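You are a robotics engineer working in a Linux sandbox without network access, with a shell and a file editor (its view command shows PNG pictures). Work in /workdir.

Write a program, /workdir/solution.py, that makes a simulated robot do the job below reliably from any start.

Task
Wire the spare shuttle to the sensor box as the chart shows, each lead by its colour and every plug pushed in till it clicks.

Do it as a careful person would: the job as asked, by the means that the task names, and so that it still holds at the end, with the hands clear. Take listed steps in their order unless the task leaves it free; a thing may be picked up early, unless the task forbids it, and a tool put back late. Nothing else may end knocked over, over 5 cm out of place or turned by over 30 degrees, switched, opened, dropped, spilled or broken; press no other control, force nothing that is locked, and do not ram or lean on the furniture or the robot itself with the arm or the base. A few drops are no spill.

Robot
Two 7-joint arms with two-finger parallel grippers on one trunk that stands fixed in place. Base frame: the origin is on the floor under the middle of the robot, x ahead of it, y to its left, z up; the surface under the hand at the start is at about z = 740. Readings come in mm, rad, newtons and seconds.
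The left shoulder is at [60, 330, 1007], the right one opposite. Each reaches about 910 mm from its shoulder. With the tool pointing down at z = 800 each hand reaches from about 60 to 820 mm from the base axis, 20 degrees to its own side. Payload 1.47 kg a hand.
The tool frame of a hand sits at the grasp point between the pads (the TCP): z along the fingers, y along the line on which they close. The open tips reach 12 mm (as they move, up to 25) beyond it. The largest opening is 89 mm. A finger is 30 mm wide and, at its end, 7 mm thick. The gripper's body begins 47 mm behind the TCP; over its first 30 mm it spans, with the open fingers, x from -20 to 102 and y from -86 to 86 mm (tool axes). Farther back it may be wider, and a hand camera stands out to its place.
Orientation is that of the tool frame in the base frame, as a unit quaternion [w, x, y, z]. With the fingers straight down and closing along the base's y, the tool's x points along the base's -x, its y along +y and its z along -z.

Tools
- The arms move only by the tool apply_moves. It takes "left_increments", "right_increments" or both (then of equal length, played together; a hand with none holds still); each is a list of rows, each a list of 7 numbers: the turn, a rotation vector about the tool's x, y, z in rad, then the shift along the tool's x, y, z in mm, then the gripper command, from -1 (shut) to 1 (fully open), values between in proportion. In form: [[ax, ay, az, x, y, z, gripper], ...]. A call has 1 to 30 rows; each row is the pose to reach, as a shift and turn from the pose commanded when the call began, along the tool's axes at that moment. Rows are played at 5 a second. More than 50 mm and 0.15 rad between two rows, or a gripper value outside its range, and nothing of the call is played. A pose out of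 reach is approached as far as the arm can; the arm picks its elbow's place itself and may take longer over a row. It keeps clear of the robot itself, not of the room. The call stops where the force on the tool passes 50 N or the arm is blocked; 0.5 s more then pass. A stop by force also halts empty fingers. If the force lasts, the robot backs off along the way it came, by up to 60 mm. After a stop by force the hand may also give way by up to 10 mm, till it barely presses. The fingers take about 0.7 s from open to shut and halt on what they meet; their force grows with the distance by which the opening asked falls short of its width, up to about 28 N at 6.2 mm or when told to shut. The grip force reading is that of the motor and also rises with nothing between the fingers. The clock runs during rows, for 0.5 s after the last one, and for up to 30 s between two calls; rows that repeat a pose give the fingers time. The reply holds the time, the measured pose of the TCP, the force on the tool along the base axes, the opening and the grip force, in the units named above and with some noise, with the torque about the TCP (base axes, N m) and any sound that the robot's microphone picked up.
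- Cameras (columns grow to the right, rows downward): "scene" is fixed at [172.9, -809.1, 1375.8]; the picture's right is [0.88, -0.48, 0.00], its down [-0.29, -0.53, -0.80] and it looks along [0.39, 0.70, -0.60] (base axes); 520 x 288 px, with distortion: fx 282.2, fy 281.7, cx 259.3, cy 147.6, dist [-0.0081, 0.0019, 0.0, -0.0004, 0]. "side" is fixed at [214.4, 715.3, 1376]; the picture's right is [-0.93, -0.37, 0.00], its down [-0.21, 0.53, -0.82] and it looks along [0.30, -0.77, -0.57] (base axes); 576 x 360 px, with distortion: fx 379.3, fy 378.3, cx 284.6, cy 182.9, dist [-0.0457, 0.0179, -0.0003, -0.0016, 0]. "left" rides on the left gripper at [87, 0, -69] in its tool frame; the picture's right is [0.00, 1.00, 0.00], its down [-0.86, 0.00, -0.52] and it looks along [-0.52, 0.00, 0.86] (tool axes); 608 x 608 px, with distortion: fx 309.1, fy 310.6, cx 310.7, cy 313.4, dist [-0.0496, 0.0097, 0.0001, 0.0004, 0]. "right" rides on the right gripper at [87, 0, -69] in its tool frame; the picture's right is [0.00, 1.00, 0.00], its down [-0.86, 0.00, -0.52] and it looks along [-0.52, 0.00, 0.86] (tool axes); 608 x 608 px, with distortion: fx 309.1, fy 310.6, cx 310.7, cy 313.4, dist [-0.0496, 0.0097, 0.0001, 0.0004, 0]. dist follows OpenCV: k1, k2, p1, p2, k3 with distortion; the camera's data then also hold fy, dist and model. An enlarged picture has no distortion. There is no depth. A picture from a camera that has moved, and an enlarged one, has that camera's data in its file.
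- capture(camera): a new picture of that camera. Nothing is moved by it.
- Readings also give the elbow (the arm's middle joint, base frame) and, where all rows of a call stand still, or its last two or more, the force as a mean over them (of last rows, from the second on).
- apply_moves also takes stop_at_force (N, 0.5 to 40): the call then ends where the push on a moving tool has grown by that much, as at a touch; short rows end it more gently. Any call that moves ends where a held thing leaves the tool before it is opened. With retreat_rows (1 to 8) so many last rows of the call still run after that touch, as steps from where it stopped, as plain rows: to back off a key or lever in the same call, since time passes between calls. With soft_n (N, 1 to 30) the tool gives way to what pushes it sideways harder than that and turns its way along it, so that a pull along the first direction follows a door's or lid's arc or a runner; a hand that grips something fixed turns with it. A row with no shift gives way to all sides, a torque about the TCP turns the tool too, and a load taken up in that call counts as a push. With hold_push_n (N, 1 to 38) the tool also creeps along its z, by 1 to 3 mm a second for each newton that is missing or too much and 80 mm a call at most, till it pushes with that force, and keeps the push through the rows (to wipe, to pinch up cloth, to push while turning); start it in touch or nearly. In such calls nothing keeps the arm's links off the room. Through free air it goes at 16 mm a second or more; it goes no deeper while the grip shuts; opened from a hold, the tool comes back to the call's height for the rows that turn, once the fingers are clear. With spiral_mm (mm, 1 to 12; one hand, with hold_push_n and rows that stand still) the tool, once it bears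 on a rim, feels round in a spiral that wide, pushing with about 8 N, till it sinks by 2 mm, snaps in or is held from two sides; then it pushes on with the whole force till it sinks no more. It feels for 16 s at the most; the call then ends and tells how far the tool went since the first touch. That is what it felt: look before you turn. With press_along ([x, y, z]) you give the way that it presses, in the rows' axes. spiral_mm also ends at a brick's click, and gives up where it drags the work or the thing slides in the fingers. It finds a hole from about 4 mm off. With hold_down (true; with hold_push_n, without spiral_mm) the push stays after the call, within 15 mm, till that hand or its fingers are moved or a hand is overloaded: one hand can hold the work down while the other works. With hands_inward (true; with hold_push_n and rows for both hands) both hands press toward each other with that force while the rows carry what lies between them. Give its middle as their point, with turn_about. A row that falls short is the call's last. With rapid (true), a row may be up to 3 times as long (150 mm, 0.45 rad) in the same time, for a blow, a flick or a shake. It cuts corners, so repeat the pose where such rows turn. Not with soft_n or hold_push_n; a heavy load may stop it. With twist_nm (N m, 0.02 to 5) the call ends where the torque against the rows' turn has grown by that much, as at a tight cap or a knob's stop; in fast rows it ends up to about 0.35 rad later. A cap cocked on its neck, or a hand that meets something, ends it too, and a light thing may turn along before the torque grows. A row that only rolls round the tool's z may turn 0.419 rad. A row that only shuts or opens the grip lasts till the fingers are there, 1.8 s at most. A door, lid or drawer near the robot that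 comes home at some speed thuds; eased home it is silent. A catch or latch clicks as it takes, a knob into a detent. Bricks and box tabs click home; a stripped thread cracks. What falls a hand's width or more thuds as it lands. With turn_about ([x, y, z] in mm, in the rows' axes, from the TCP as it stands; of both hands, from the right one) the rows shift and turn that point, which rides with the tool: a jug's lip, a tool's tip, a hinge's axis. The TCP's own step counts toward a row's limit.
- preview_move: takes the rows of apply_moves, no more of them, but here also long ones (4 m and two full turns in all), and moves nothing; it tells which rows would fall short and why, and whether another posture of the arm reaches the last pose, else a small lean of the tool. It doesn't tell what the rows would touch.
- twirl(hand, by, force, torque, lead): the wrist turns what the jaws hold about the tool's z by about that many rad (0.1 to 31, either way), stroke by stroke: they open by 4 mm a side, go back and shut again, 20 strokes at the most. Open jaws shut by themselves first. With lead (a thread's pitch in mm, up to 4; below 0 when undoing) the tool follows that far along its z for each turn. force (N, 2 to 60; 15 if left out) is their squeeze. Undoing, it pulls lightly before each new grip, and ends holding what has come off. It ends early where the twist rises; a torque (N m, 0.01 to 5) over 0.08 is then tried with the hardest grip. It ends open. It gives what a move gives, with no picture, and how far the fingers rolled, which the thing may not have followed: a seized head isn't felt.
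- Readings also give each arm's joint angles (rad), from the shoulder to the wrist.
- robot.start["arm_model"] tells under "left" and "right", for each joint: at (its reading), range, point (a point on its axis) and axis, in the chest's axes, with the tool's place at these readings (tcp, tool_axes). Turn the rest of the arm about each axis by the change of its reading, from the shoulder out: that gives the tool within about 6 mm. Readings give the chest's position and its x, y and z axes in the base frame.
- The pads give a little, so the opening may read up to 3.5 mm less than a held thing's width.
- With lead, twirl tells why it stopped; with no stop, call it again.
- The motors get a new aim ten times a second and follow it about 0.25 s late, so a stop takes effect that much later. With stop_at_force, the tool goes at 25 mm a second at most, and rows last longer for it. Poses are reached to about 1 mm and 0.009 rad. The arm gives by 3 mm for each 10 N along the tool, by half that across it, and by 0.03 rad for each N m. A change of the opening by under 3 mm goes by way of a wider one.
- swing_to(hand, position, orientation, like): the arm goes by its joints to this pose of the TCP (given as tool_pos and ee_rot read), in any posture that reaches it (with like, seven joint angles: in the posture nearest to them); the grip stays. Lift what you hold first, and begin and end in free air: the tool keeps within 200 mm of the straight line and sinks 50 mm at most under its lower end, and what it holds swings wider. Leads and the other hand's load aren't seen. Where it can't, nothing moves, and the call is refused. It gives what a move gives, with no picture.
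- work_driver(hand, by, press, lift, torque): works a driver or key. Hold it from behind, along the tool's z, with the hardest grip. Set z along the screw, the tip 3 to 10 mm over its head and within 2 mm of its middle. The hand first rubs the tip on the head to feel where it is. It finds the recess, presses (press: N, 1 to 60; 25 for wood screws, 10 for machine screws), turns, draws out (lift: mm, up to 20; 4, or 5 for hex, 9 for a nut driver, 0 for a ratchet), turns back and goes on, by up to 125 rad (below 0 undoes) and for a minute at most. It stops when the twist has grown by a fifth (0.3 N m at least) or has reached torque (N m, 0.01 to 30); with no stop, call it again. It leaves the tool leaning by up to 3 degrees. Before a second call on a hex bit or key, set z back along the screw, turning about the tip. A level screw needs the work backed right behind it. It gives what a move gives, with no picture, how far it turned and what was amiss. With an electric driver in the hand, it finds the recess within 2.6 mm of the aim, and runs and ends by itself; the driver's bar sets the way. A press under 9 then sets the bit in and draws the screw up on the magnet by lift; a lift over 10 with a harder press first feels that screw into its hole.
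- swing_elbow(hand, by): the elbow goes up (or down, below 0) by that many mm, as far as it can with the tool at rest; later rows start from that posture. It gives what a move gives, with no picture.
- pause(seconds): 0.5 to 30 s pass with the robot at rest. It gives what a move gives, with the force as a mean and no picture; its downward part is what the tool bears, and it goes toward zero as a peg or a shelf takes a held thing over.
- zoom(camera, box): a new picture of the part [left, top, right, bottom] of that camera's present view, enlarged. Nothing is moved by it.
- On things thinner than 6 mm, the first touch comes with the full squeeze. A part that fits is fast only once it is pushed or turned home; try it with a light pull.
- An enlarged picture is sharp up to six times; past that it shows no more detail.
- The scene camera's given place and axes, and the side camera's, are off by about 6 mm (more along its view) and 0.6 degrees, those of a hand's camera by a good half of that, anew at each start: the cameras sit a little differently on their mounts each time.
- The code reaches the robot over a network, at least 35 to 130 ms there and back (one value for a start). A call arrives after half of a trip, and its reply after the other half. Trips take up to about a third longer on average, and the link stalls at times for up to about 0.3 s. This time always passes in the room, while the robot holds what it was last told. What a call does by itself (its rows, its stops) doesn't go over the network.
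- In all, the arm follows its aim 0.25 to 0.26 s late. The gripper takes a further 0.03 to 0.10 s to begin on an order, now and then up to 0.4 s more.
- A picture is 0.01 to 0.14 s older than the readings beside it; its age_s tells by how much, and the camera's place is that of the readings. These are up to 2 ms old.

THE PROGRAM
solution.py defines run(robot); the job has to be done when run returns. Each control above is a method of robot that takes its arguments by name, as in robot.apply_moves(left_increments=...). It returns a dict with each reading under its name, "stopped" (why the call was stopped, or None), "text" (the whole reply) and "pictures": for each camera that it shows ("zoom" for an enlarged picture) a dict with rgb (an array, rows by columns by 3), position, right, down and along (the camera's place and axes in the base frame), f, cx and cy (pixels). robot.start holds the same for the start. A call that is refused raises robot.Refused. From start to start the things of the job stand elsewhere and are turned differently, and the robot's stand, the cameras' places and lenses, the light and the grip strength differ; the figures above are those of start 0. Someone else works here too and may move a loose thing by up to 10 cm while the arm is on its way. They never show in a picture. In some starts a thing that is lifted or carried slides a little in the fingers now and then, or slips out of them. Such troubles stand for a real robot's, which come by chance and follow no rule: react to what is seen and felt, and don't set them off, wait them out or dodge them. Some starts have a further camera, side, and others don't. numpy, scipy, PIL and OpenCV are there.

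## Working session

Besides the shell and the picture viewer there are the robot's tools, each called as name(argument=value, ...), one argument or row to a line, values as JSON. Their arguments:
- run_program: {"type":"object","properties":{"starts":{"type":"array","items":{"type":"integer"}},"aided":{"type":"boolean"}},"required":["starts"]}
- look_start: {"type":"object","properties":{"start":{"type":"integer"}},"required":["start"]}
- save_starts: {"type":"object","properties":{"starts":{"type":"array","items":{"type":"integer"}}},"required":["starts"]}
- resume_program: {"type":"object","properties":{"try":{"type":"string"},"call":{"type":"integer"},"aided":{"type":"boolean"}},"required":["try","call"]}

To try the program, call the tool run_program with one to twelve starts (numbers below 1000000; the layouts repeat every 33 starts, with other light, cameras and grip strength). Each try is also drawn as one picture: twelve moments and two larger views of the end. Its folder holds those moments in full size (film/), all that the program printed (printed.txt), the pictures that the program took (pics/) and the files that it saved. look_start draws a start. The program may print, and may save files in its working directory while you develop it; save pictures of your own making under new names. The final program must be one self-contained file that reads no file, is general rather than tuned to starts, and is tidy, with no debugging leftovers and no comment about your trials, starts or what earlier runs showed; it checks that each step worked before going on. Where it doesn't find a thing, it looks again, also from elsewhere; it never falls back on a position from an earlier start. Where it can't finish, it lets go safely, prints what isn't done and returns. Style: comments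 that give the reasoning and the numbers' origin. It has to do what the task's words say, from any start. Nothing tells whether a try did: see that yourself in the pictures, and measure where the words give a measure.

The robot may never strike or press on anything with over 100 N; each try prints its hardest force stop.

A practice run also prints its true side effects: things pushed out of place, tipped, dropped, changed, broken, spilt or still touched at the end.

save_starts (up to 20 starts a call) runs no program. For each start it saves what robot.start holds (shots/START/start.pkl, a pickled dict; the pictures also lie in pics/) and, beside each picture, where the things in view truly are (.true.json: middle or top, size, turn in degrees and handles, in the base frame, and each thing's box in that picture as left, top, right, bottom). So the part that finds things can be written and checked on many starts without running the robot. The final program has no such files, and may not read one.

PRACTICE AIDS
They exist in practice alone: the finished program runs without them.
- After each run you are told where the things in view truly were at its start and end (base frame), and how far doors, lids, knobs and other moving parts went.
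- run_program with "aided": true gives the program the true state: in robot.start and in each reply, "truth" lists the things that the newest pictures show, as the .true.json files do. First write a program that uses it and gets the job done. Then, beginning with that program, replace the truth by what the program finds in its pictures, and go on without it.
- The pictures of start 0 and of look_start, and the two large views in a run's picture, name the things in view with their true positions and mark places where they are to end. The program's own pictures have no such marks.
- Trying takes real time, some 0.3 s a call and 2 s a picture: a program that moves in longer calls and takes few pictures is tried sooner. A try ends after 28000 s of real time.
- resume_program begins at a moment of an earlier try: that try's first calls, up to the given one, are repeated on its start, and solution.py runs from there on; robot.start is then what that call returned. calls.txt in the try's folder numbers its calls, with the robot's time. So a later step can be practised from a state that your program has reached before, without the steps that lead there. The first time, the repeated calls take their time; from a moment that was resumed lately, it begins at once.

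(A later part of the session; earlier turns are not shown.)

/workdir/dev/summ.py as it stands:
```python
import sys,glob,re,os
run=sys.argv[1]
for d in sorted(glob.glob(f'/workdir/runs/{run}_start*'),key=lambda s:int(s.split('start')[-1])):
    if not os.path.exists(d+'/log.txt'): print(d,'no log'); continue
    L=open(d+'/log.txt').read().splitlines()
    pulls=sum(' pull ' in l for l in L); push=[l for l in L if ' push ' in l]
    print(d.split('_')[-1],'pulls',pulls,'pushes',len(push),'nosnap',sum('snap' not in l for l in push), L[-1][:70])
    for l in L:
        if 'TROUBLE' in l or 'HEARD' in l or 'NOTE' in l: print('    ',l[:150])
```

run_program(
  starts=[4,5,6,7,8,9,10,11,12,13,14,15],
)

```text
start 4: the program ran to its end; ended at 767 s after 496 calls; force stops 0; side effects: none; picture: runs/014_start4/film.png
truly, at the start (base frame, mm): yellow lead middle [431.0, 258.0, 743.0]; yellow plug middle [581.0, 283.0, 747.0], turned -105.0 degrees; yellow plug middle [547.0, 159.0, 747.0], turned -105.0 degrees; blue lead middle [339.0, 435.0, 743.0]; blue plug middle [487.0, 406.0, 747.0], turned -126.0 degrees; blue plug middle [413.0, 301.0, 748.0], turned -126.0 degrees; orange lead middle [379.0, 25.0, 743.0]; orange plug middle [529.0, 2.0, 747.0], turned -124.0 degrees; orange plug middle [459.0, -105.0, 747.0], turned -124.0 degrees; black lead middle [372.0, 264.0, 744.0]; black plug middle [510.0, 238.0, 747.0], turned -121.0 degrees; black plug middle [444.0, 129.0, 747.0], turned -121.0 degrees; green lead middle [341.0, -230.0, 742.0]; green plug middle [485.0, -184.0, 747.0], turned -97.0 degrees; green plug middle [470.0, -310.0, 747.0], turned -97.0 degrees
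truly, at the end (base frame, mm): yellow lead middle [496.0, 60.0, 758.0]; yellow plug middle [619.0, 200.0, 780.0], turned -90.0 degrees; yellow plug middle [619.0, -75.0, 780.0], turned -90.0 degrees; blue lead middle [496.0, 275.0, 760.0]; blue plug middle [619.0, 420.0, 780.0], turned -90.0 degrees; blue plug middle [619.0, 160.0, 780.0], turned -90.0 degrees; orange lead middle [497.0, -12.0, 758.0]; orange plug middle [619.0, 120.0, 780.0], turned -90.0 degrees; orange plug middle [619.0, -155.0, 780.0], turned -90.0 degrees; black lead middle [499.0, 226.0, 760.0]; black plug middle [619.0, 320.0, 780.0], turned -90.0 degrees; black plug middle [619.0, 80.0, 780.0], turned -90.0 degrees; green lead middle [496.0, -94.0, 759.0]; green plug middle [619.0, 40.0, 780.0], turned -90.0 degrees; green plug middle [619.0, -235.0, 780.0], turned -90.0 degrees
all ten plugs are in

start 5: the program ran to its end; ended at 672 s after 432 calls; force stops 0; side effects: none; picture: runs/014_start5/film.png
truly, at the start (base frame, mm): yellow lead middle [427.0, -43.0, 744.0]; yellow plug middle [551.0, 24.0, 747.0], turned -86.0 degrees; yellow plug middle [579.0, -88.0, 747.0], turned -85.0 degrees; blue lead middle [401.0, 231.0, 743.0]; blue plug middle [548.0, 270.0, 747.0], turned -100.0 degrees; blue plug middle [525.0, 144.0, 747.0], turned -100.0 degrees; orange lead middle [333.0, -119.0, 742.0]; orange plug middle [443.0, -15.0, 748.0], turned -68.0 degrees; orange plug middle [484.0, -134.0, 747.0], turned -73.0 degrees; black lead middle [358.0, 69.0, 743.0]; black plug middle [450.0, 192.0, 748.0], turned -57.0 degrees; black plug middle [506.0, 82.0, 747.0], turned -60.0 degrees; green lead middle [324.0, -412.0, 742.0]; green plug middle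 [445.0, -320.0, 747.0], turned -77.0 degrees; green plug middle [473.0, -444.0, 747.0], turned -77.0 degrees
truly, at the end (base frame, mm): yellow lead middle [507.0, -121.0, 758.0]; yellow plug middle [618.0, 49.0, 780.0], turned -87.0 degrees; yellow plug middle [619.0, -225.0, 780.0], turned -90.0 degrees; blue lead middle [494.0, 142.0, 759.0]; blue plug middle [619.0, 270.0, 780.0], turned -90.0 degrees; blue plug middle [619.0, 10.0, 780.0], turned -90.0 degrees; orange lead middle [498.0, -178.0, 758.0]; orange plug middle [619.0, -30.0, 780.0], turned -89.0 degrees; orange plug middle [620.0, -305.0, 780.0], turned -90.0 degrees; black lead middle [491.0, 48.0, 759.0]; black plug middle [619.0, 170.0, 780.0], turned -90.0 degrees; black plug middle [619.0, -70.0, 780.0], turned -90.0 degrees; green lead middle [503.0, -221.0, 762.0]; green plug middle [620.0, -110.0, 780.0], turned -90.0 degrees; green plug middle [620.0, -385.0, 780.0], turned -90.0 degrees
all ten plugs are in

start 6: the program ran to its end; ended at 728 s after 471 calls; force stops 0; side effects: none; picture: runs/014_start6/film.png
truly, at the start (base frame, mm): yellow lead middle [431.0, 32.0, 743.0]; yellow plug middle [554.0, 122.0, 747.0], turned -79.0 degrees; yellow plug middle [579.0, -4.0, 747.0], turned -79.0 degrees; blue lead middle [405.0, 402.0, 743.0]; blue plug middle [555.0, 384.0, 747.0], turned -122.0 degrees; blue plug middle [488.0, 275.0, 747.0], turned -122.0 degrees; orange lead middle [356.0, -61.0, 744.0]; orange plug middle [475.0, 34.0, 747.0], turned -74.0 degrees; orange plug middle [504.0, -89.0, 747.0], turned -76.0 degrees; black lead middle [350.0, 195.0, 743.0]; black plug middle [501.0, 210.0, 747.0], turned -109.0 degrees; black plug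 middle [459.0, 89.0, 747.0], turned -109.0 degrees; green lead middle [314.0, -223.0, 741.0]; green plug middle [465.0, -204.0, 747.0], turned -107.0 degrees; green plug middle [427.0, -325.0, 747.0], turned -107.0 degrees
truly, at the end (base frame, mm): yellow lead middle [497.0, 17.0, 757.0]; yellow plug middle [619.0, 150.0, 780.0], turned -90.0 degrees; yellow plug middle [620.0, -125.0, 780.0], turned -90.0 degrees; blue lead middle [494.0, 239.0, 759.0]; blue plug middle [619.0, 370.0, 780.0], turned -90.0 degrees; blue plug middle [619.0, 110.0, 780.0], turned -90.0 degrees; orange lead middle [496.0, -69.0, 758.0]; orange plug middle [619.0, 70.0, 780.0], turned -90.0 degrees; orange plug middle [620.0, -205.0, 780.0], turned -90.0 degrees; black lead middle [491.0, 157.0, 759.0]; black plug middle [619.0, 270.0, 780.0], turned -90.0 degrees; black plug middle [619.0, 30.0, 780.0], turned -90.0 degrees; green lead middle [496.0, -145.0, 759.0]; green plug middle [619.0, -10.0, 780.0], turned -90.0 degrees; green plug middle [620.0, -285.0, 780.0], turned -90.0 degrees
all ten plugs are in

start 7: the program ran to its end; ended at 662 s after 422 calls; force stops 0; side effects: none; picture: runs/014_start7/film.png
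truly, at the start (base frame, mm): yellow lead middle [318.0, 139.0, 743.0]; yellow plug middle [469.0, 129.0, 747.0], turned -119.0 degrees; yellow plug middle [408.0, 17.0, 747.0], turned -119.0 degrees; blue lead middle [326.0, 370.0, 743.0]; blue plug middle [418.0, 491.0, 747.0], turned -62.0 degrees; blue plug middle [478.0, 379.0, 747.0], turned -62.0 degrees; orange lead middle [299.0, -101.0, 743.0]; orange plug middle [440.0, -45.0, 747.0], turned -93.0 degrees; orange plug middle [433.0, -173.0, 747.0], turned -93.0 degrees; black lead middle [295.0, 216.0, 744.0]; black plug middle [447.0, 218.0, 747.0], turned -114.0 degrees; black plug middle [396.0, 102.0, 747.0], turned -114.0 degrees; green lead middle [300.0, -256.0, 743.0]; green plug middle [452.0, -244.0, 747.0], turned -110.0 degrees; green plug middle [407.0, -364.0, 747.0], turned -110.0 degrees; wiring chart middle [761.0, 12.0, 899.0], turned -90.0 degrees
truly, at the end (base frame, mm): yellow lead middle [397.0, 17.0, 758.0]; yellow plug middle [519.0, 150.0, 780.0], turned -90.0 degrees; yellow plug middle [519.0, -125.0, 780.0], turned -90.0 degrees; blue lead middle [394.0, 238.0, 759.0]; blue plug middle [519.0, 370.0, 780.0], turned -90.0 degrees; blue plug middle [519.0, 110.0, 780.0], turned -90.0 degrees; orange lead middle [396.0, -69.0, 758.0]; orange plug middle [519.0, 70.0, 780.0], turned -90.0 degrees; orange plug middle [520.0, -205.0, 780.0], turned -90.0 degrees; black lead middle [391.0, 149.0, 757.0]; black plug middle [519.0, 270.0, 780.0], turned -90.0 degrees; black plug middle [519.0, 30.0, 780.0], turned -90.0 degrees; green lead middle [396.0, -146.0, 760.0]; green plug middle [519.0, -10.0, 780.0], turned -90.0 degrees; green plug middle [520.0, -285.0, 780.0],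 turned -90.0 degrees
all ten plugs are in

start 8: the program ran to its end; ended at 612 s after 403 calls; force stops 0; side effects: none; picture: runs/014_start8/film.png
truly, at the start (base frame, mm): yellow lead middle [325.0, -78.0, 743.0]; yellow plug middle [459.0, -6.0, 747.0], turned -86.0 degrees; yellow plug middle [467.0, -133.0, 747.0], turned -86.0 degrees; blue lead middle [323.0, 159.0, 744.0]; blue plug middle [467.0, 197.0, 747.0], turned -101.0 degrees; blue plug middle [451.0, 70.0, 747.0], turned -102.0 degrees; orange lead middle [332.0, -274.0, 743.0]; orange plug middle [453.0, -181.0, 747.0], turned -77.0 degrees; orange plug middle [481.0, -306.0, 747.0], turned -77.0 degrees; black lead middle [384.0, 92.0, 743.0]; black plug middle [521.0, 157.0, 747.0], turned -89.0 degrees; black plug middle [523.0, 29.0, 747.0], turned -89.0 degrees; green lead middle [369.0, -428.0, 743.0]; green plug middle [510.0, -370.0, 747.0], turned -92.0 degrees; green plug middle [505.0, -498.0, 747.0], turned -92.0 degrees
truly, at the end (base frame, mm): yellow lead middle [447.0, -136.0, 756.0]; yellow plug middle [569.0, 0.0, 780.0], turned -90.0 degrees; yellow plug middle [570.0, -275.0, 780.0], turned -90.0 degrees; blue lead middle [445.0, 77.0, 760.0]; blue plug middle [569.0, 220.0, 780.0], turned -90.0 degrees; blue plug middle [569.0, -40.0, 780.0], turned -90.0 degrees; orange lead middle [446.0, -216.0, 758.0]; orange plug middle [569.0, -80.0, 780.0], turned -90.0 degrees; orange plug middle [570.0, -355.0, 780.0], turned -90.0 degrees; black lead middle [445.0, 22.0, 761.0]; black plug middle [569.0, 120.0, 780.0], turned -90.0 degrees; black plug middle [570.0, -120.0, 780.0], turned -90.0 degrees; green lead middle [446.0, -295.0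, 759.0]; green plug middle [570.0, -160.0, 780.0], turned -90.0 degrees; green plug middle [570.0, -435.0, 780.0], turned -90.0 degrees
all ten plugs are in

start 9: the program ran to its end; ended at 1719 s after 1104 calls; force stops 1, the hardest at 67 N; side effects: none; picture: runs/014_start9/film.png
truly, at the start (base frame, mm): yellow lead middle [347.0, -30.0, 744.0]; yellow plug middle [491.0, 44.0, 747.0], turned -83.0 degrees; yellow plug middle [476.0, -85.0, 747.0], turned -82.0 degrees; blue lead middle [281.0, 215.0, 742.0]; blue plug middle [413.0, 290.0, 747.0], turned -85.0 degrees; blue plug middle [423.0, 164.0, 747.0], turned -85.0 degrees; orange lead middle [288.0, -173.0, 743.0]; orange plug middle [380.0, -54.0, 748.0], turned -61.0 degrees; orange plug middle [447.0, -175.0, 747.0], turned -71.0 degrees; black lead middle [402.0, 67.0, 743.0]; black plug middle [550.0, 101.0, 747.0], turned -101.0 degrees; black plug middle [523.0, -24.0, 747.0], turned -100.0 degrees; green lead middle [353.0, -325.0, 743.0]; green plug middle [503.0, -357.0, 747.0], turned -128.0 degrees; green plug middle [424.0, -459.0, 747.0], turned -127.0 degrees
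truly, at the end (base frame, mm): yellow lead middle [446.0, -89.0, 757.0]; yellow plug middle [569.0, 50.0, 780.0], turned -90.0 degrees; yellow plug middle [570.0, -225.0, 780.0], turned -90.0 degrees; blue lead middle [485.0, 164.0, 750.0]; blue plug middle [567.0, 270.0, 780.0], turned -89.0 degrees; blue plug middle [370.0, 140.0, 748.0], turned 110.0 degrees; orange lead middle [446.0, -168.0, 758.0]; orange plug middle [569.0, -30.0, 780.0], turned -90.0 degrees; orange plug middle [570.0, -305.0, 780.0], turned -90.0 degrees; black lead middle [338.0, -31.0, 732.0]; black plug middle [239.0, -1.0, 564.0], turned -5.0 degrees; black plug middle [569.0, -69.0, 780.0], turned -93.0 degrees; green lead middle [446.0, -246.0, 759.0]; green plug middle [570.0, -110.0, 780.0], turned -90.0 degrees; green plug middle [570.0, -385.0, 780.0], turned -90.0 degrees
not done: no plug in 2, VALVE BACK

start 10: the program ran to its end; ended at 775 s after 491 calls; force stops 0; side effects: none; picture: runs/014_start10/film.png
truly, at the start (base frame, mm): yellow lead middle [386.0, 49.0, 743.0]; yellow plug middle [518.0, 124.0, 747.0], turned -85.0 degrees; yellow plug middle [529.0, -4.0, 747.0], turned -85.0 degrees; blue lead middle [493.0, 509.0, 743.0]; blue plug middle [645.0, 505.0, 747.0], turned -116.0 degrees; blue plug middle [588.0, 390.0, 747.0], turned -116.0 degrees; orange lead middle [410.0, -118.0, 743.0]; orange plug middle [548.0, -54.0, 747.0], turned -90.0 degrees; orange plug middle [548.0, -182.0, 747.0], turned -90.0 degrees; black lead middle [370.0, 238.0, 743.0]; black plug middle [514.0, 287.0, 747.0], turned -96.0 degrees; black plug middle [500.0, 160.0, 747.0], turned -96.0 degrees; green lead middle [395.0, -289.0, 743.0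]; green plug middle [530.0, -218.0, 747.0], turned -87.0 degrees; green plug middle [536.0, -346.0, 747.0], turned -87.0 degrees
truly, at the end (base frame, mm): yellow lead middle [496.0, 17.0, 758.0]; yellow plug middle [619.0, 150.0, 780.0], turned -90.0 degrees; yellow plug middle [620.0, -125.0, 780.0], turned -90.0 degrees; blue lead middle [494.0, 239.0, 758.0]; blue plug middle [619.0, 370.0, 780.0], turned -90.0 degrees; blue plug middle [619.0, 110.0, 780.0], turned -90.0 degrees; orange lead middle [501.0, -88.0, 759.0]; orange plug middle [619.0, 70.0, 780.0], turned -90.0 degrees; orange plug middle [620.0, -205.0, 780.0], turned -90.0 degrees; black lead middle [491.0, 148.0, 757.0]; black plug middle [619.0, 270.0, 780.0], turned -90.0 degrees; black plug middle [619.0, 30.0, 780.0], turned -90.0 degrees; green lead middle [500.0, -128.0, 761.0]; green plug middle [619.0, -10.0, 780.0], turned -90.0 degrees; green plug middle [619.0, -285.0, 780.0], turned -90.0 degrees
all ten plugs are in

start 11: the program ran to its end; ended at 1184 s after 749 calls; force stops 0; side effects: none; picture: runs/014_start11/film.png
truly, at the start (base frame, mm): yellow lead middle [465.0, 54.0, 743.0]; yellow plug middle [593.0, 135.0, 747.0], turned -82.0 degrees; yellow plug middle [610.0, 9.0, 747.0], turned -82.0 degrees; blue lead middle [495.0, 504.0, 743.0]; blue plug middle [646.0, 524.0, 747.0], turned -107.0 degrees; blue plug middle [607.0, 402.0, 747.0], turned -107.0 degrees; orange lead middle [388.0, -12.0, 743.0]; orange plug middle [533.0, 30.0, 747.0], turned -98.0 degrees; orange plug middle [515.0, -94.0, 747.0], turned -99.0 degrees; black lead middle [452.0, 321.0, 743.0]; black plug middle [604.0, 326.0, 747.0], turned -113.0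 degrees; black plug middle [554.0, 208.0, 747.0], turned -113.0 degrees; green lead middle [438.0, -235.0, 743.0]; green plug middle [554.0, -136.0, 747.0], turned -75.0 degrees; green plug middle [588.0, -260.0, 747.0], turned -75.0 degrees
truly, at the end (base frame, mm): yellow lead middle [546.0, 12.0, 759.0]; yellow plug middle [669.0, 150.0, 780.0], turned -90.0 degrees; yellow plug middle [669.0, -125.0, 780.0], turned -90.0 degrees; blue lead middle [455.0, 542.0, 743.0]; blue plug middle [646.0, 524.0, 748.0], turned -110.0 degrees; blue plug middle [444.0, 374.0, 748.0], turned -151.0 degrees; orange lead middle [547.0, -67.0, 757.0]; orange plug middle [669.0, 70.0, 780.0], turned -90.0 degrees; orange plug middle [669.0, -205.0, 780.0], turned -90.0 degrees; black lead middle [541.0, 147.0, 758.0]; black plug middle [669.0, 270.0, 780.0], turned -90.0 degrees; black plug middle [669.0, 30.0, 780.0], turned -90.0 degrees; green lead middle [546.0, -148.0, 758.0]; green plug middle [669.0, -10.0, 780.0], turned -90.0 degrees; green plug middle [669.0, -285.0, 780.0], turned -90.0 degrees
not done: no plug in 2, VALVE OUT

start 12: the program ran to its end; ended at 775 s after 571 calls; force stops 0; side effects: none; picture: runs/014_start12/film.png
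truly, at the start (base frame, mm): yellow lead middle [479.0, -51.0, 743.0]; yellow plug middle [622.0, -2.0, 747.0], turned -95.0 degrees; yellow plug middle [609.0, -129.0, 747.0], turned -95.0 degrees; blue lead middle [520.0, 484.0, 743.0]; blue plug middle [670.0, 458.0, 747.0], turned -125.0 degrees; blue plug middle [598.0, 353.0, 747.0], turned -125.0 degrees; orange lead middle [369.0, -53.0, 742.0]; orange plug middle [498.0, 28.0, 747.0], turned -82.0 degrees; orange plug middle [513.0, -97.0, 748.0], turned -83.0 degrees; black lead middle [460.0, 165.0, 743.0]; black plug middle [578.0, 261.0, 747.0], turned -76.0 degrees; black plug middle [610.0, 137.0, 747.0], turned -76.0 degrees; green lead middle [462.0, -305.0, 743.0]; green plug middle [598.0, -239.0, 747.0], turned -89.0 degrees; green plug middle [601.0, -367.0, 747.0], turned -89.0 degrees
truly, at the end (base frame, mm): yellow lead middle [546.0, -36.0, 757.0]; yellow plug middle [669.0, 100.0, 780.0], turned -90.0 degrees; yellow plug middle [670.0, -175.0, 780.0], turned -90.0 degrees; blue lead middle [520.0, 484.0, 743.0]; blue plug middle [670.0, 458.0, 747.0], turned -125.0 degrees; blue plug middle [598.0, 353.0, 747.0], turned -125.0 degrees; orange lead middle [546.0, -117.0, 758.0]; orange plug middle [669.0, 20.0, 780.0], turned -90.0 degrees; orange plug middle [670.0, -255.0, 780.0], turned -90.0 degrees; black lead middle [460.0, 165.0, 743.0]; black plug middle [578.0, 261.0, 747.0], turned -76.0 degrees; black plug middle [610.0, 137.0, 747.0], turned -76.0 degrees; green lead middle [563.0, -244.0, 750.0]; green plug middle [466.0, -134.0, 748.0], turned 35.0 degrees; green plug middle [670.0, -335.0, 780.0], turned -90.0 degrees
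not done: no plug in 2, 4, 5, VALVE OUT, VALVE BACK

start 13: the program ran to its end; ended at 1454 s after 924 calls; force stops 0; side effects: none; picture: runs/014_start13/film.png
truly, at the start (base frame, mm): yellow lead middle [345.0, 57.0, 743.0]; yellow plug middle [470.0, 142.0, 747.0], turned -86.0 degrees; yellow plug middle [492.0, 16.0, 747.0], turned -78.0 degrees; blue lead middle [269.0, 438.0, 742.0]; blue plug middle [418.0, 469.0, 747.0], turned -103.0 degrees; blue plug middle [390.0, 346.0, 747.0], turned -103.0 degrees; orange lead middle [355.0, -98.0, 746.0]; orange plug middle [423.0, 43.0, 748.0], turned -44.0 degrees; orange plug middle [495.0, -58.0, 748.0], turned -52.0 degrees; black lead middle [286.0, 178.0, 743.0]; black plug middle [429.0, 227.0, 747.0], turned -94.0 degrees; black plug middle [416.0, 100.0, 747.0], turned -93.0 degrees; green lead middle [383.0, -174.0, 743.0]; green plug middle [526.0, -123.0, 747.0], turned -95.0 degrees; green plug middle [515.0, -251.0, 747.0], turned -95.0 degrees
truly, at the end (base frame, mm): yellow lead middle [375.0, -72.0, 751.0]; yellow plug middle [413.0, 69.0, 748.0], turned -54.0 degrees; yellow plug middle [568.0, -124.0, 780.0], turned -92.0 degrees; blue lead middle [432.0, 138.0, 753.0]; blue plug middle [473.0, -1.0, 748.0], turned -144.0 degrees; blue plug middle [569.0, 111.0, 780.0], turned -92.0 degrees; orange lead middle [446.0, -71.0, 759.0]; orange plug middle [569.0, 70.0, 780.0], turned -90.0 degrees; orange plug middle [570.0, -205.0, 780.0], turned -90.0 degrees; black lead middle [414.0, 173.0, 755.0]; black plug middle [568.0, 269.0, 780.0], turned -88.0 degrees; black plug middle [514.0, 64.0, 783.0], turned -110.0 degrees; green lead middle [446.0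, -148.0, 758.0]; green plug middle [569.0, -10.0, 780.0], turned -90.0 degrees; green plug middle [570.0, -285.0, 780.0], turned -90.0 degrees
not done: no plug in 1, 4, VALVE OUT

start 14: the program ran to its end; ended at 698 s after 441 calls; force stops 0; side effects: none; picture: runs/014_start14/film.png
truly, at the start (base frame, mm): yellow lead middle [442.0, -38.0, 744.0]; yellow plug middle [582.0, 22.0, 747.0], turned -92.0 degrees; yellow plug middle [578.0, -107.0, 747.0], turned -92.0 degrees; blue lead middle [447.0, 202.0, 744.0]; blue plug middle [584.0, 268.0, 747.0], turned -89.0 degrees; blue plug middle [586.0, 140.0, 747.0], turned -89.0 degrees; orange lead middle [403.0, -94.0, 743.0]; orange plug middle [552.0, -61.0, 747.0], turned -102.0 degrees; orange plug middle [525.0, -186.0, 747.0], turned -102.0 degrees; black lead middle [355.0, 90.0, 743.0]; black plug middle [472.0, 187.0, 747.0], turned -75.0 degrees; black plug middle [505.0, 64.0, 747.0], turned -75.0 degrees; green lead middle [454.0, -316.0, 743.0]; green plug middle [594.0, -258.0, 747.0], turned -92.0 degrees; green plug middle [589.0, -386.0, 747.0], turned -92.0 degrees
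truly, at the end (base frame, mm): yellow lead middle [496.0, -87.0, 758.0]; yellow plug middle [619.0, 50.0, 780.0], turned -90.0 degrees; yellow plug middle [620.0, -225.0, 780.0], turned -90.0 degrees; blue lead middle [494.0, 138.0, 758.0]; blue plug middle [619.0, 270.0, 780.0], turned -90.0 degrees; blue plug middle [619.0, 10.0, 780.0], turned -90.0 degrees; orange lead middle [497.0, -166.0, 757.0]; orange plug middle [619.0, -30.0, 780.0], turned -90.0 degrees; orange plug middle [620.0, -305.0, 780.0], turned -90.0 degrees; black lead middle [491.0, 53.0, 758.0]; black plug middle [619.0, 170.0, 780.0], turned -90.0 degrees; black plug middle [619.0, -70.0, 780.0], turned -90.0 degrees; green lead middle [496.0, -246.0, 759.0]; green plug middle [620.0, -110.0, 780.0], turned -90.0 degrees; green plug middle [620.0, -385.0, 780.0], turned -90.0 degrees
all ten plugs are in

start 15: the program ran to its end; ended at 554 s after 355 calls; force stops 0; side effects: none; picture: runs/014_start15/film.png
truly, at the start (base frame, mm): yellow lead middle [343.0, 92.0, 744.0]; yellow plug middle [461.0, 188.0, 747.0], turned -76.0 degrees; yellow plug middle [492.0, 62.0, 747.0], turned -76.0 degrees; blue lead middle [269.0, 509.0, 741.0]; blue plug middle [420.0, 505.0, 747.0], turned -116.0 degrees; blue plug middle [365.0, 390.0, 747.0], turned -116.0 degrees; orange lead middle [270.0, 1.0, 742.0]; orange plug middle [358.0, 125.0, 747.0], turned -61.0 degrees; orange plug middle [421.0, 14.0, 747.0], turned -61.0 degrees; black lead middle [310.0, 199.0, 744.0]; black plug middle [434.0, 258.0, 747.0], turned -80.0 degrees; black plug middle [457.0, 133.0, 747.0], turned -80.0 degrees; green lead middle [262.0, -198.0, 741.0]; green plug middle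 [408.0, -158.0, 747.0], turned -99.0 degrees; green plug middle [388.0, -283.0, 747.0], turned -99.0 degrees; wiring chart middle [795.0, 133.0, 899.0], turned -85.0 degrees
truly, at the end (base frame, mm): yellow lead middle [514.0, -1.0, 774.0]; yellow plug middle [569.0, 200.0, 780.0], turned -89.0 degrees; yellow plug middle [569.0, -76.0, 780.0], turned -87.0 degrees; blue lead middle [443.0, 289.0, 760.0]; blue plug middle [569.0, 420.0, 780.0], turned -90.0 degrees; blue plug middle [569.0, 160.0, 780.0], turned -90.0 degrees; orange lead middle [446.0, -13.0, 758.0]; orange plug middle [569.0, 120.0, 780.0], turned -90.0 degrees; orange plug middle [569.0, -154.0, 780.0], turned -91.0 degrees; black lead middle [445.0, 218.0, 758.0]; black plug middle [569.0, 320.0, 780.0], turned -90.0 degrees; black plug middle [569.0, 80.0, 780.0], turned -90.0 degrees; green lead middle [446.0, -95.0, 759.0]; green plug middle [569.0, 40.0, 780.0], turned -90.0 degrees; green plug middle [570.0, -235.0, 780.0], turned -90.0 degrees
all ten plugs are in
```

```bash
cd /workdir && python3 dev/summ.py 014; cat dev/grid.py
```

```text
start4 pulls 4 pushes 10 nosnap 0 [496 t767] PRINT all ten plugs are in
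     [289 t431] TROUBLE the black plug is not where it was seen
     [311 t463] TROUBLE the black plug is not where it was seen
start5 pulls 3 pushes 10 nosnap 0 [432 t672] PRINT all ten plugs are in
     [279 t432] TROUBLE the carry was stopped: stopped in row 11 (right hand): the force on the tool changed by as much as was asked; the commanded pose no
start6 pulls 5 pushes 10 nosnap 0 [471 t728] PRINT all ten plugs are in
start7 pulls 3 pushes 10 nosnap 0 [422 t662] PRINT all ten plugs are in
start8 pulls 2 pushes 10 nosnap 0 [403 t612] PRINT all ten plugs are in
start9 pulls 29 pushes 10 nosnap 0 [1104 t1719] PRINT not done: no plug in 2, VALVE BACK
     [282 t431] TROUBLE the carry was stopped: stopped in row 9 (left hand): the force on the tool changed by as much as was asked; the commanded pose now 
     [403 t606] HEARD pop
     [403 t608] TROUBLE the carry was stopped: stopped in row 6 (left hand): the force on the tool changed by as much as was asked; the commanded pose now 
     [693 t1086] TROUBLE there is no room for the fingers at the blue cable
     [709 t1113] TROUBLE there is no room for the fingers at the blue cable
     [725 t1139] TROUBLE there is no room for the fingers at the blue cable
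     [741 t1164] TROUBLE there is no room for the fingers at the blue cable
     [756 t1185] TROUBLE there is no room for the fingers at the blue cable
     [778 t1223] TROUBLE the carry was stopped: stopped in row 13 (right hand): the force on the tool changed by as much as was asked; the commanded pose n
     [780 t1223] HEARD pop
     [859 t1348] TROUBLE the black plug is not where it was seen
start10 pulls 6 pushes 10 nosnap 0 [491 t775] PRINT all ten plugs are in
start11 pulls 12 pushes 8 nosnap 0 [749 t1184] PRINT not done: no plug in 2, VALVE OUT
     [576 t942] TROUBLE there is no way to get at the blue plug
     [585 t954] TROUBLE there is no way to get at the blue plug
     [594 t967] TROUBLE there is no way to get at the blue plug
     [603 t979] TROUBLE there is no way to get at the blue plug
     [612 t991] TROUBLE there is no way to get at the blue plug
     [621 t1003] TROUBLE there is no way to get at the blue plug
     [630 t1015] TROUBLE there is no way to get at the blue plug
     [639 t1028] TROUBLE there is no way to get at the blue plug
     [648 t1040] TROUBLE there is no way to get at the blue plug
     [657 t1052] TROUBLE there is no way to get at the blue plug
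     [666 t1064] TROUBLE there is no way to get at the blue plug
     [675 t1076] TROUBLE there is no way to get at the blue plug
     [684 t1089] TROUBLE there is no way to get at the blue plug
     [693 t1101] TROUBLE there is no way to get at the blue plug
     [702 t1113] TROUBLE there is no way to get at the blue plug
     [711 t1124] TROUBLE there is no way to get at the blue plug
     [720 t1138] TROUBLE there is no way to get at the blue plug
     [729 t1150] TROUBLE there is no way to get at the blue plug
     [738 t1162] TROUBLE there is no way to get at the blue plug
     [747 t1176] TROUBLE there is no way to get at the blue plug
start12 pulls 5 pushes 5 nosnap 0 [571 t775] PRINT not done: no plug in 2, 4, 5, VALVE OUT, VALVE BACK
     [256 t379] TROUBLE the green plug is not where it was seen
     [269 t396] TROUBLE the green plug is not where it was seen
     [283 t417] TROUBLE the green cable is not where it was seen
     [294 t431] TROUBLE there is no way to get at the green plug
     [308 t455] TROUBLE there is no room for the fingers at the green cable
     [324 t482] TROUBLE there is no room for the fingers at the green cable
     [335 t497] TROUBLE there is no way to get at the green plug
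     [344 t507] TROUBLE there is no way to get at the green plug
     [353 t518] TROUBLE there is no way to get at the green plug
     [362 t528] TROUBLE there is no way to get at the green plug
     [371 t538] TROUBLE there is no way to get at the green plug
     [380 t549] TROUBLE there is no way to get at the green plug
     [389 t559] TROUBLE there is no way to get at the green plug
     [398 t569] TROUBLE there is no way to get at the green plug
     [407 t580] TROUBLE there is no way to get at the green plug
     [416 t590] TROUBLE there is no way to get at the green plug
     [425 t600] TROUBLE there is no way to get at the green plug
     [434 t611] TROUBLE there is no way to get at the green plug
     [443 t622] TROUBLE there is no way to get at the green plug
     [452 t632] TROUBLE there is no way to get at the green plug
     [461 t642] TROUBLE there is no way to get at the green plug
     [470 t652] TROUBLE there is no way to get at the green plug
     [479 t663] TROUBLE there is no way to get at the green plug
     [488 t673] TROUBLE there is no way to get at the green plug
     [497 t684] TROUBLE there is no way to get at the green plug
     [506 t694] TROUBLE there is no way to get at the green plug
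     [515 t705] TROUBLE there is no way to get at the green plug
     [524 t715] TROUBLE there is no way to get at the green plug
     [533 t726] TROUBLE there is no way to get at the green plug
     [542 t736] TROUBLE there is no way to get at the green plug
     [551 t746] TROUBLE there is no way to get at the green plug
     [560 t757] TROUBLE there is no way to get at the green plug
     [569 t768] TROUBLE there is no way to get at the green plug
start13 pulls 31 pushes 9 nosnap 0 [924 t1454] PRINT not done: no plug in 1, 4, VALVE OUT
     [403 t644] TROUBLE the carry was stopped: stopped in row 12 (right hand): the force on the tool changed by as much as was asked; the commanded pose no
     [432 t698] TROUBLE the carry was stopped: stopped in row 9 (right hand): the force on the tool changed by as much as was asked; the commanded pose now
     [433 t698] HEARD pop
     [434 t700] HEARD pop
     [483 t784] TROUBLE there is no room for the fingers at the blue cable
     [500 t810] TROUBLE there is no room for the fingers at the blue cable
     [517 t836] TROUBLE there is no room for the fingers at the blue cable
     [534 t860] TROUBLE there is no room for the fingers at the blue cable
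     [551 t885] TROUBLE there is no room for the fingers at the blue cable
     [569 t913] TROUBLE there is no room for the fingers at the blue cable
     [588 t944] TROUBLE there is no room for the fingers at the blue cable
     [605 t969] TROUBLE there is no room for the fingers at the blue cable
     [622 t995] TROUBLE there is no room for the fingers at the blue cable
     [639 t1020] TROUBLE there is no room for the fingers at the blue cable
     [657 t1047] TROUBLE there is no room for the fingers at the blue cable
     [676 t1078] TROUBLE there is no room for the fingers at the blue cable
     [693 t1101] TROUBLE there is no room for the fingers at the blue cable
     [711 t1128] TROUBLE there is no room for the fingers at the blue cable
     [730 t1160] TROUBLE there is no room for the fingers at the blue cable
     [747 t1184] TROUBLE there is no room for the fingers at the blue cable
     [764 t1209] TROUBLE there is no room for the fingers at the blue cable
     [782 t1238] TROUBLE there is no room for the fingers at the blue cable
     [801 t1270] TROUBLE there is no room for the fingers at the blue cable
     [818 t1293] TROUBLE there is no room for the fingers at the blue cable
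     [835 t1319] TROUBLE there is no room for the fingers at the blue cable
     [852 t1344] TROUBLE there is no room for the fingers at the blue cable
     [869 t1368] TROUBLE there is no room for the fingers at the blue cable
     [886 t1394] TROUBLE there is no room for the fingers at the blue cable
     [903 t1417] TROUBLE there is no room for the fingers at the blue cable
     [921 t1445] TROUBLE there is no room for the fingers at the blue cable
start14 pulls 3 pushes 11 nosnap 1 [441 t698] PRINT all ten plugs are in
start15 pulls 0 pushes 10 nosnap 0 [355 t554] PRINT all ten plugs are in
import sys,cv2,numpy as np
# grid.py out cols scale files...
out,cols,sc=sys.argv[1],int(sys.argv[2]),float(sys.argv[3])
ims=[cv2.imread(f) for f in sys.argv[4:]]
h=max(i.shape[0] for i in ims);w=max(i.shape[1] for i in ims)
o=[]
for f,i in zip(sys.argv[4:],ims):
    c=np.zeros((h,w,3),np.uint8);c[:i.shape[0],:i.shape[1]]=i
    c=cv2.resize(c,None,fx=sc,fy=sc,interpolation=cv2.INTER_AREA if sc<1 else cv2.INTER_CUBIC)
    cv2.putText(c,f.split('/')[-1][:-4],(3,14),0,.5,(0,0,255),1);o.append(c)
while len(o)%cols:o.append(o[0]*0)
cv2.imwrite(out,np.vstack([np.hstack(o[i:i+cols]) for i in range(0,len(o),cols)]))
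```

```bash
cd /workdir && grep -vE "creep|held|order|descend" runs/014_start9/log.txt | cut -c1-170 | sed -n 22,90p; grep -n -i "force" runs/014_start9/calls.txt | grep -v stop_at_force | head -5; tail -3 runs/014_start9/calls.txt | cut -c1-300; python3 dev/grid.py dev/g.png 2 0.9 runs/014_start9/map0[4-9].jpg runs/014_start9/map1[0-5].jpg
```

```text
[158 t233] carry [ 0.3 -1.1  0. ] [ 0.1 -0.5 -0.7] 14.5 None 
[164 t242] push False 11.1 [11.1 -0.4 -0.4] snap [-17.    5.9   5.2] 
[175 t254] SCENE ['1', '3', 'HOME SENSOR', 'PART SENSOR'] [('bla', 0.79)] 6
[175 t254] STEP green 5 [ 500.2 -354.7] -37.1 1.0 ('right', 0)
[179 t259] close [ 499.8 -354.6] -37.71 1.0 0.0 0.0
[188 t284] carry [-0.4  1.4  0.2] [-0.2 -0.1 -0.4] 14.5 None 
[194 t292] push False 10.88 [10.9 -0.2 -0.8] snap [-17.7  -5.7   5.9] 
[205 t305] SCENE ['1', '3', '5', 'HOME SENSOR', 'PART SENSOR'] [('bla', 0.78)] 5
[205 t305] STEP green END SENSOR [ 457.9 -478.9] -65.6 1.0 ('right', 0)
[209 t311] close [ 457.2 -478.3] -66.17 1.0 0.0 0.0
[217 t330] carry [-0.9 -0.5 -1.5] [-0.3  0.5  0.3] 14.9 None 
[224 t338] push False 10.82 [10.8 -0.2 -0.2] snap [-3.9  1.9  0.8] 
[235 t351] SCENE ['1', '3', '5', 'END SENSOR', 'HOME SENSOR', 'PART SENSOR'] [('bla', 0.78)] 4
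[235 t351] STEP blue 2 [419.5 162.9] 4.21 1.0 ('left', 0)
[239 t357] close [419.5 164.1] 5.0 1.0 0.0 0.0
[247 t379] carry [-0.8 -0.2  0.1] [-0.1  0.4  0.6] 14.8 None 
[254 t388] push False 10.62 [10.6 -0.5 -0.1] snap [-17.6   4.6   3.2] 
[265 t401] SCENE ['1', '2', '3', '5', 'END SENSOR', 'HOME SENSOR', 'PART SENSOR'] [] 3
[265 t401] STEP blue VALVE OUT [483.4 124.5] -12.17 0.97 ('left', 0)
[269 t407] close [482.3 126.6] -11.53 1.0 17.98 87.09
[269 t407] pull blue 4.48 60 [321.6  35.5   2.2] [325.5 -55.9] 48.8 0 left 0
[273 t415] cable [324.8  32.7   2.2] [24.5 12.   2.3  0.   0.   0. ]
[279 t424] cable width 3.7
[280 t427] carry [ 4.9 48.5  9.6] [ 2.9  0.5 -0.1] 3.7 stopped in row 9 (left hand): the force on the tool changed by as much as was asked; the commanded pose now lies on
[282 t431] PRINT the carry was stopped: stopped in row 9 (left hand): the force on the tool changed by as much as was asked; the commanded pose now lies on the row's line
[282 t431] TROUBLE the carry was stopped: stopped in row 9 (left hand): the force on the tool changed by as much as was asked; the commanded pose now lies on the row's li
[291 t441] SCENE ['1', '2', '3', '5', 'END SENSOR', 'HOME SENSOR', 'PART SENSOR'] [('bla', 0.79)] 3
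[291 t441] STEP blue VALVE OUT [511.  143.5] 15.14 1.0 ('left', 0)
[295 t447] close [511.  144.7] 15.92 1.0 0.0 0.0
[303 t467] carry [ 0.1 -0.1  0.5] [0.  0.1 0.1] 14.2 None 
[310 t475] push False 11.04 [11.  -0.4 -0.4] snap [-0.8 -0.4 -1.2] 
[321 t487] SCENE ['1', '2', '3', '5', 'END SENSOR', 'HOME SENSOR', 'PART SENSOR', 'VALVE OUT'] [('bla', 0.74)] 2
[321 t487] STEP black VALVE BACK [553.7 110.8] -1.92 0.97 ('left', 0)
[325 t494] close [551.3 110.7] -3.89 1.0 100.0 0.0
[325 t494] pull black 0.32 5 [513.8 112.2  -0. ] [473.8 113.5] -1.92 0 left 0
[328 t497] cable [513.8 112.6  -0. ] [0. 0. 0. 0. 0. 0.]
[334 t506] cable width 3.3
[335 t510] carry [1.1 0.  0.1] [-0.5  0.3 -0.1] 3.3 None 
[346 t522] SCENE ['1', '2', '3', '5', 'END SENSOR', 'HOME SENSOR', 'PART SENSOR', 'VALVE OUT'] [('bla', 0.74)] 2
[346 t522] STEP black VALVE BACK [514.6 113. ] -2.0 0.99 ('left', 0)
[346 t522] pull black 0.32 5 [474.6 113.8   0. ] [434.6 114.5] -1.1 0 left 0
[350 t529] cable [474.6 114.4  -0. ] [0. 0. 0. 0. 0. 0.]
[356 t538] cable width 3.8
[357 t542] carry [ 0.3 -1.2  0.4] [-0.1 -0.2  0. ] 3.8 None 
[368 t553] SCENE ['1', '2', '3', '5', 'END SENSOR', 'HOME SENSOR', 'PART SENSOR', 'VALVE OUT'] [('bla', 0.77)] 2
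[368 t553] STEP black VALVE BACK [474.3 113.7] -1.43 0.99 ('left', 0)
[368 t553] pull black 0.3 4 [438.4 114.    0. ] [398.4 114.3] -0.43 0 left 0
[372 t560] cable [438.4 114.4  -0. ] [0. 0. 0. 0. 0. 0.]
[378 t570] cable width 6.0
[379 t573] carry [ 0.1  1.3 -0.6] [-0.3  0.1 -1.7] 6.0 None 
[390 t585] SCENE ['1', '2', '3', '5', 'END SENSOR', 'HOME SENSOR', 'PART SENSOR', 'VALVE OUT'] [('bla', 0.75)] 2
[390 t585] STEP black VALVE BACK [434.8 117.2] 0.5 0.99 ('left', 0)
[390 t585] pull black 0.98 4 [398.8 116.8   0. ] [358.8 116.5] 0.5 0 left 0
[394 t592] cable [398.8 116.8   0. ] [  0.    0.6  38.3 122.  173.3 176.8]
[400 t602] cable width 6.0
[401 t604] carry [12.8 -1.1 12.3] [ 3.6 -0.8 -0.3] 5.8 stopped in row 6 (left hand): the force on the tool changed by as much as was asked; the commanded pose now lies on
[403 t606] HEARD pop
[403 t608] PRINT the carry was stopped: stopped in row 6 (left hand): the force on the tool changed by as much as was asked; the commanded pose now lies on the row's line
[403 t608] TROUBLE the carry was stopped: stopped in row 6 (left hand): the force on the tool changed by as much as was asked; the commanded pose now lies on the row's li
[412 t616] SCENE ['1', '3', '5', 'END SENSOR', 'HOME SENSOR', 'PART SENSOR', 'VALVE OUT'] [('bla', 0.81)] 3
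[412 t616] STEP black VALVE BACK [409.2 118.5] 7.5 0.97 ('left', 0)
[412 t616] pull black 0.32 4 [373.5 113.8   0.1] [333.8 108.5] 7.5 0 left 0
[416 t623] cable [373.5 114.    0.1] [0. 0. 0. 0. 0. 0.]
[422 t632] cable width 6.6
[423 t635] carry [-0.5  0.8  0.6] [0.3 0.4 0.4] 6.6 None 
[434 t648] SCENE ['1', '3', '5', 'END SENSOR', 'HOME SENSOR', 'PART SENSOR', 'VALVE OUT'] [('bla', 0.73)] 3
[434 t648] STEP black VALVE BACK [372.  122.9] 22.5 0.96 ('left', 0)
[434 t648] pull black 0.73 4 [338.8 109.2   0.4] [307.9  82.1] 32.5 0 left 0
[438 t654] cable [338.9 109.    0.4] [0. 0. 0. 0. 0. 0.]
1098 1714.6 s apply_moves
1099 1718.5 s swing_to
1100 1719.2 s swing_to
```

View /workdir/dev/g.png

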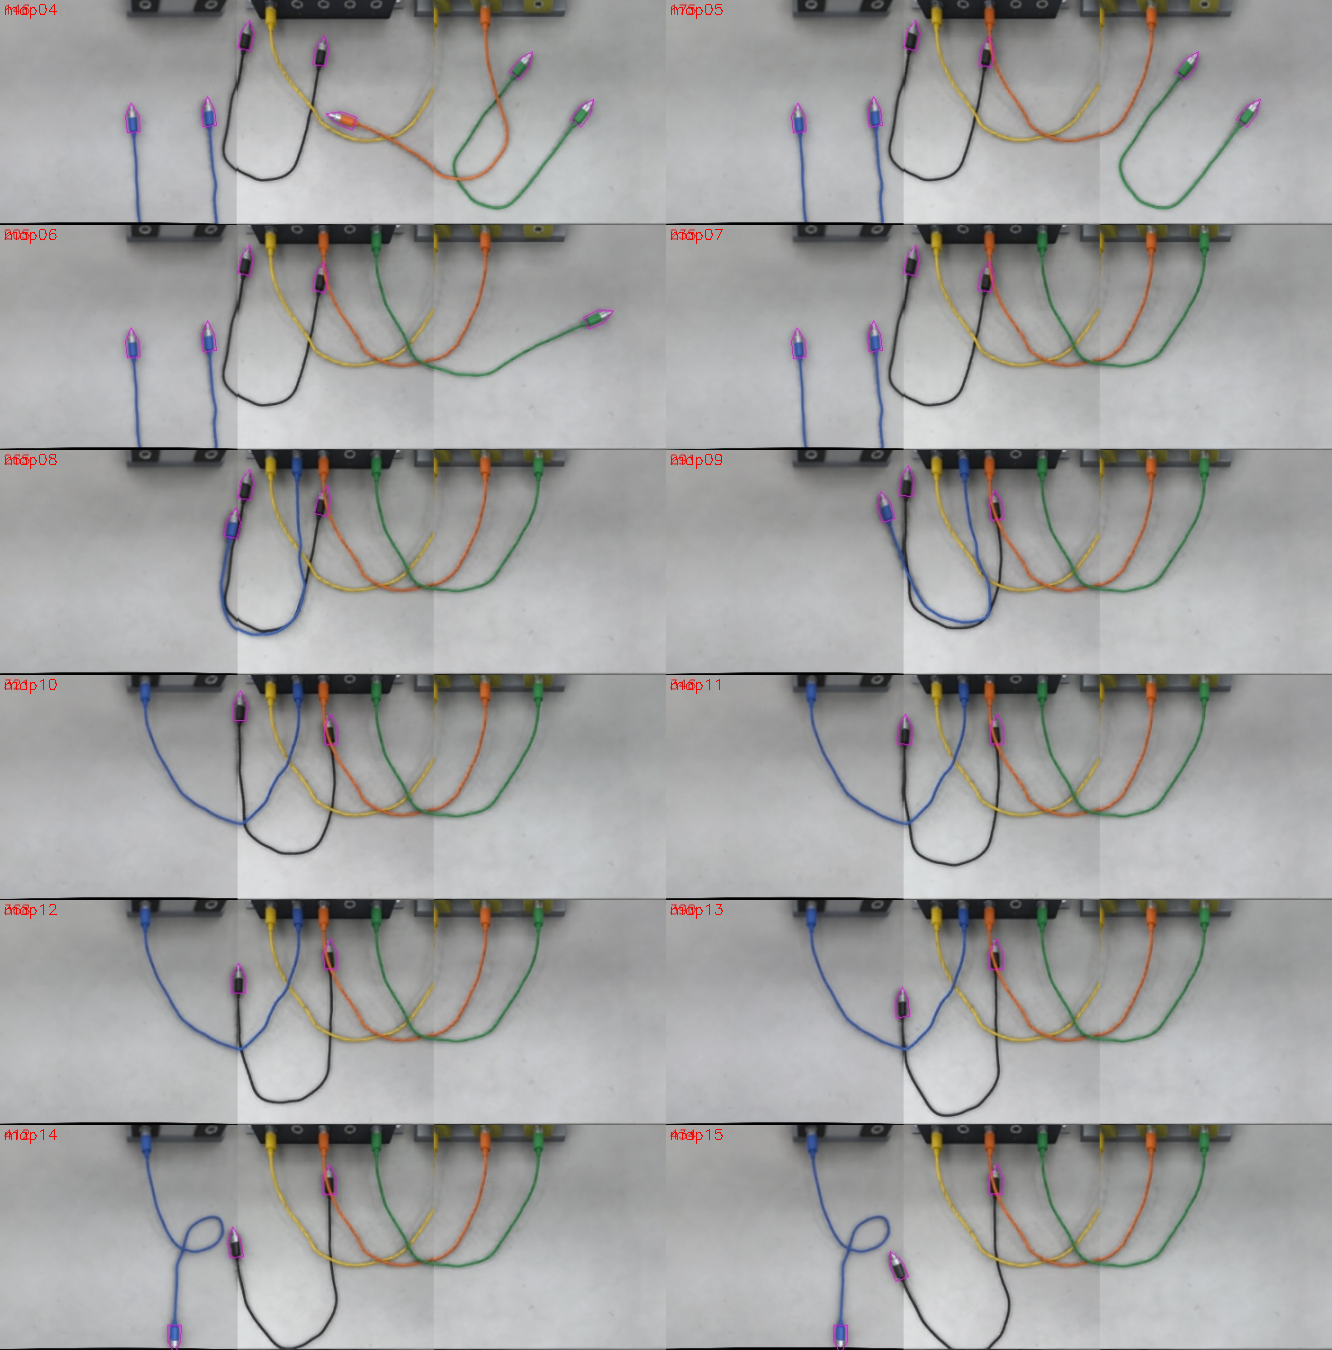

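```bash
cd /workdir && f(){ grep -vE "creep|held|descend|PRINT|carry \[.*None" runs/014_start$1/log.txt | cut -c1-$3 | sed -n $2p; }; f 9 '/^\[76[0-9]/,/^\[79/' 150; echo; f 12 '/^\[2[0-9][0-9]/,/^\[33/' 150 | head -32; echo; f 11 '/^\[3[3-9][0-9]/,/^\[58/' 120 | grep -E "STEP|pull|close" | head -30; python3 dev/grid.py dev/g.png 2 0.9 runs/014_start12/map0[5-9].jpg runs/014_start12/map11.jpg runs/014_start11/map1[1-4].jpg runs/014_start11/map2[01].jpg
```

```text
[765 t1195] SCENE ['1', '3', '4', '5', 'END SENSOR', 'HOME SENSOR', 'PART SENSOR', 'VALVE BACK', 'VALVE OUT'] [] 1
[765 t1195] order ('blue',) {}
[765 t1195] STEP blue 2 [346.8 104. ] -152.75 1.0 None
[765 t1195] pull blue 7.78 61 [508.6 114.5  -6.4] [333.7 305.7] -86.28 0 right 0
[769 t1203] cable [508.  116.7  -0.2] [0.3 0.  0.  0.  0.  0. ]
[775 t1213] cable width 3.7
[776 t1219] carry [  96.9 -104.    12.4] [ 2.3 -2.5 -0.7] 3.7 stopped in row 13 (right hand): the force on the tool changed by as much as was asked; t
[778 t1223] TROUBLE the carry was stopped: stopped in row 13 (right hand): the force on the tool changed by as much as was asked; the commanded pose n
[780 t1223] HEARD pop
[796 t1241] SCENE ['1', '3', '4', '5', 'END SENSOR', 'HOME SENSOR', 'PART SENSOR', 'VALVE OUT'] [('bla', 0.76)] 2

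[201 t296] close [ 596.8 -366.8] 1.29 1.0 0.0 0.0
[216 t321] push False 12.4 [12.4 -0.4 -0.8] snap [-0.4  0.8 -1.3] 
[227 t333] SCENE ['1', '3', 'END SENSOR', 'HOME SENSOR', 'PART SENSOR'] [] 5
[227 t333] order ('green', 'black', 'blue') {('blue', 'black'): 0.5}
[227 t333] STEP green 5 [ 634.2 -242. ] -4.5 0.99 ('right', 0)
[231 t340] close [ 633.6 -240.5] -2.37 1.0 763.68 171.65
[231 t340] pull green 1.47 27 [ 506.7 -238.1    0.2] [ 403.8 -317.8] 18.21 0 right 0
[234 t344] cable [ 507.1 -240.1    0.2] [0. 0. 0. 0. 0. 0.]
[240 t353] cable width 4.3
[252 t373] SCENE ['1', '3', 'END SENSOR', 'HOME SENSOR', 'PART SENSOR'] [] 5
[252 t373] order ('green', 'black', 'blue') {('blue', 'black'): 0.5}
[252 t373] STEP green 5 [ 590.9 -421.4] -41.29 0.94 ('right', 0)
[256 t379] TROUBLE the green plug is not where it was seen
[265 t388] SCENE ['1', '3', 'END SENSOR', 'HOME SENSOR', 'PART SENSOR'] [] 5
[265 t388] order ('green', 'black', 'blue') {('blue', 'black'): 0.5}
[265 t388] STEP green 5 [ 411.2 -439.1] -136.14 0.99 ('right', 0)
[269 t396] TROUBLE the green plug is not where it was seen
[278 t406] SCENE ['1', '3', 'END SENSOR', 'HOME SENSOR', 'PART SENSOR'] [] 5
[278 t406] order ('green', 'black', 'blue') {('blue', 'black'): 0.4}
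[278 t406] STEP green 5 [ 368.4 -249.4] 166.57 1.0 None
[278 t406] pull green 1.35 4 [ 403.2 -258.3    2.9] [ 499.4 -212.9] -164.43 0 left 1
[283 t417] TROUBLE the green cable is not where it was seen
[294 t431] SCENE ['1', '3', 'END SENSOR', 'HOME SENSOR', 'PART SENSOR'] [] 5
[294 t431] order ('green', 'black', 'blue') {('blue', 'black'): 0.5}
[294 t431] STEP green 5 [ 445.6 -173.7] 136.83 1.0 None
[294 t431] TROUBLE there is no way to get at the green plug
[303 t441] SCENE ['1', '3', 'END SENSOR', 'HOME SENSOR', 'PART SENSOR'] [] 5
[303 t441] order ('green', 'black', 'blue') {('blue', 'black'): 0.4}
[303 t441] STEP green 5 [ 469.1 -140.3] 124.83 0.97 None
[303 t441] pull green 5.25 8 [ 497.7 -183.6    2.2] [ 414.3 -214.2] 53.45 0 right 1
[308 t455] cable [ 497.6 -183.8    2.1] [175.2 175.7 175.2 174.7 175.6 178.2]
[308 t455] TROUBLE there is no room for the fingers at the green cable

[333 t522] STEP black VALVE BACK [583.5 281.9] 32.0 0.95 ('left', 0)
[333 t522] pull black 0.41 4 [553.5 262.2   0.6] [520.  240.2] 33.33 0 left 0
[355 t556] STEP black VALVE BACK [551.2 260.1] 34.67 0.94 ('left', 0)
[355 t556] pull black 0.42 4 [521.7 239.5   0.6] [488.9 216.6] 35.0 0 left 0
[377 t589] STEP black VALVE BACK [520.1 241.3] 41.11 0.99 ('left', 0)
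[377 t589] pull black 0.5 5 [490.  215.    0.7] [459.8 188.7] 41.11 0 left 0
[399 t623] STEP black VALVE BACK [489.5 216.3] 44.7 1.0 ('left', 0)
[399 t623] pull black 0.47 4 [464.2 190.7   0.8] [436.1 162.2] 45.36 0 left 0
[421 t657] STEP black VALVE BACK [455.3 201.9] 58.83 1.0 ('left', 0)
[425 t663] close [455.3 201.2] 58.4 1.0 0.0 0.0
[451 t709] STEP blue 2 [603.5 403.3] -16.78 1.0 None
[451 t709] pull blue 0.34 4 [569.  413.7  -0.3] [530.7 425.3] -16.78 0 left 1
[476 t755] STEP blue 2 [565.  415.2] -15.05 1.0 ('left', 0)
[476 t755] pull blue 0.33 4 [530.2 424.6  -0.3] [491.6 434.9] -15.05 0 left 1
[501 t802] STEP blue 2 [525.3 419.5] -19.26 1.0 ('left', 0)
[501 t802] pull blue 0.35 4 [491.3 431.3  -0.3] [453.6 444.5] -19.26 0 left 1
[526 t848] STEP blue 2 [513.  399.8] -40.68 1.0 None
[526 t848] pull blue 0.64 9 [470.7 436.4  -0.7] [423.4 434. ] -20.9 0 left 1
[551 t895] STEP blue 2 [477.5 393.3] -41.54 1.0 None
[551 t895] pull blue 0.68 4 [450.6 417.2  -0.7] [406.8 421.2] -21.54 0 left 1
[576 t942] STEP blue 2 [440.4 378.6] -61.25 1.0 None
```

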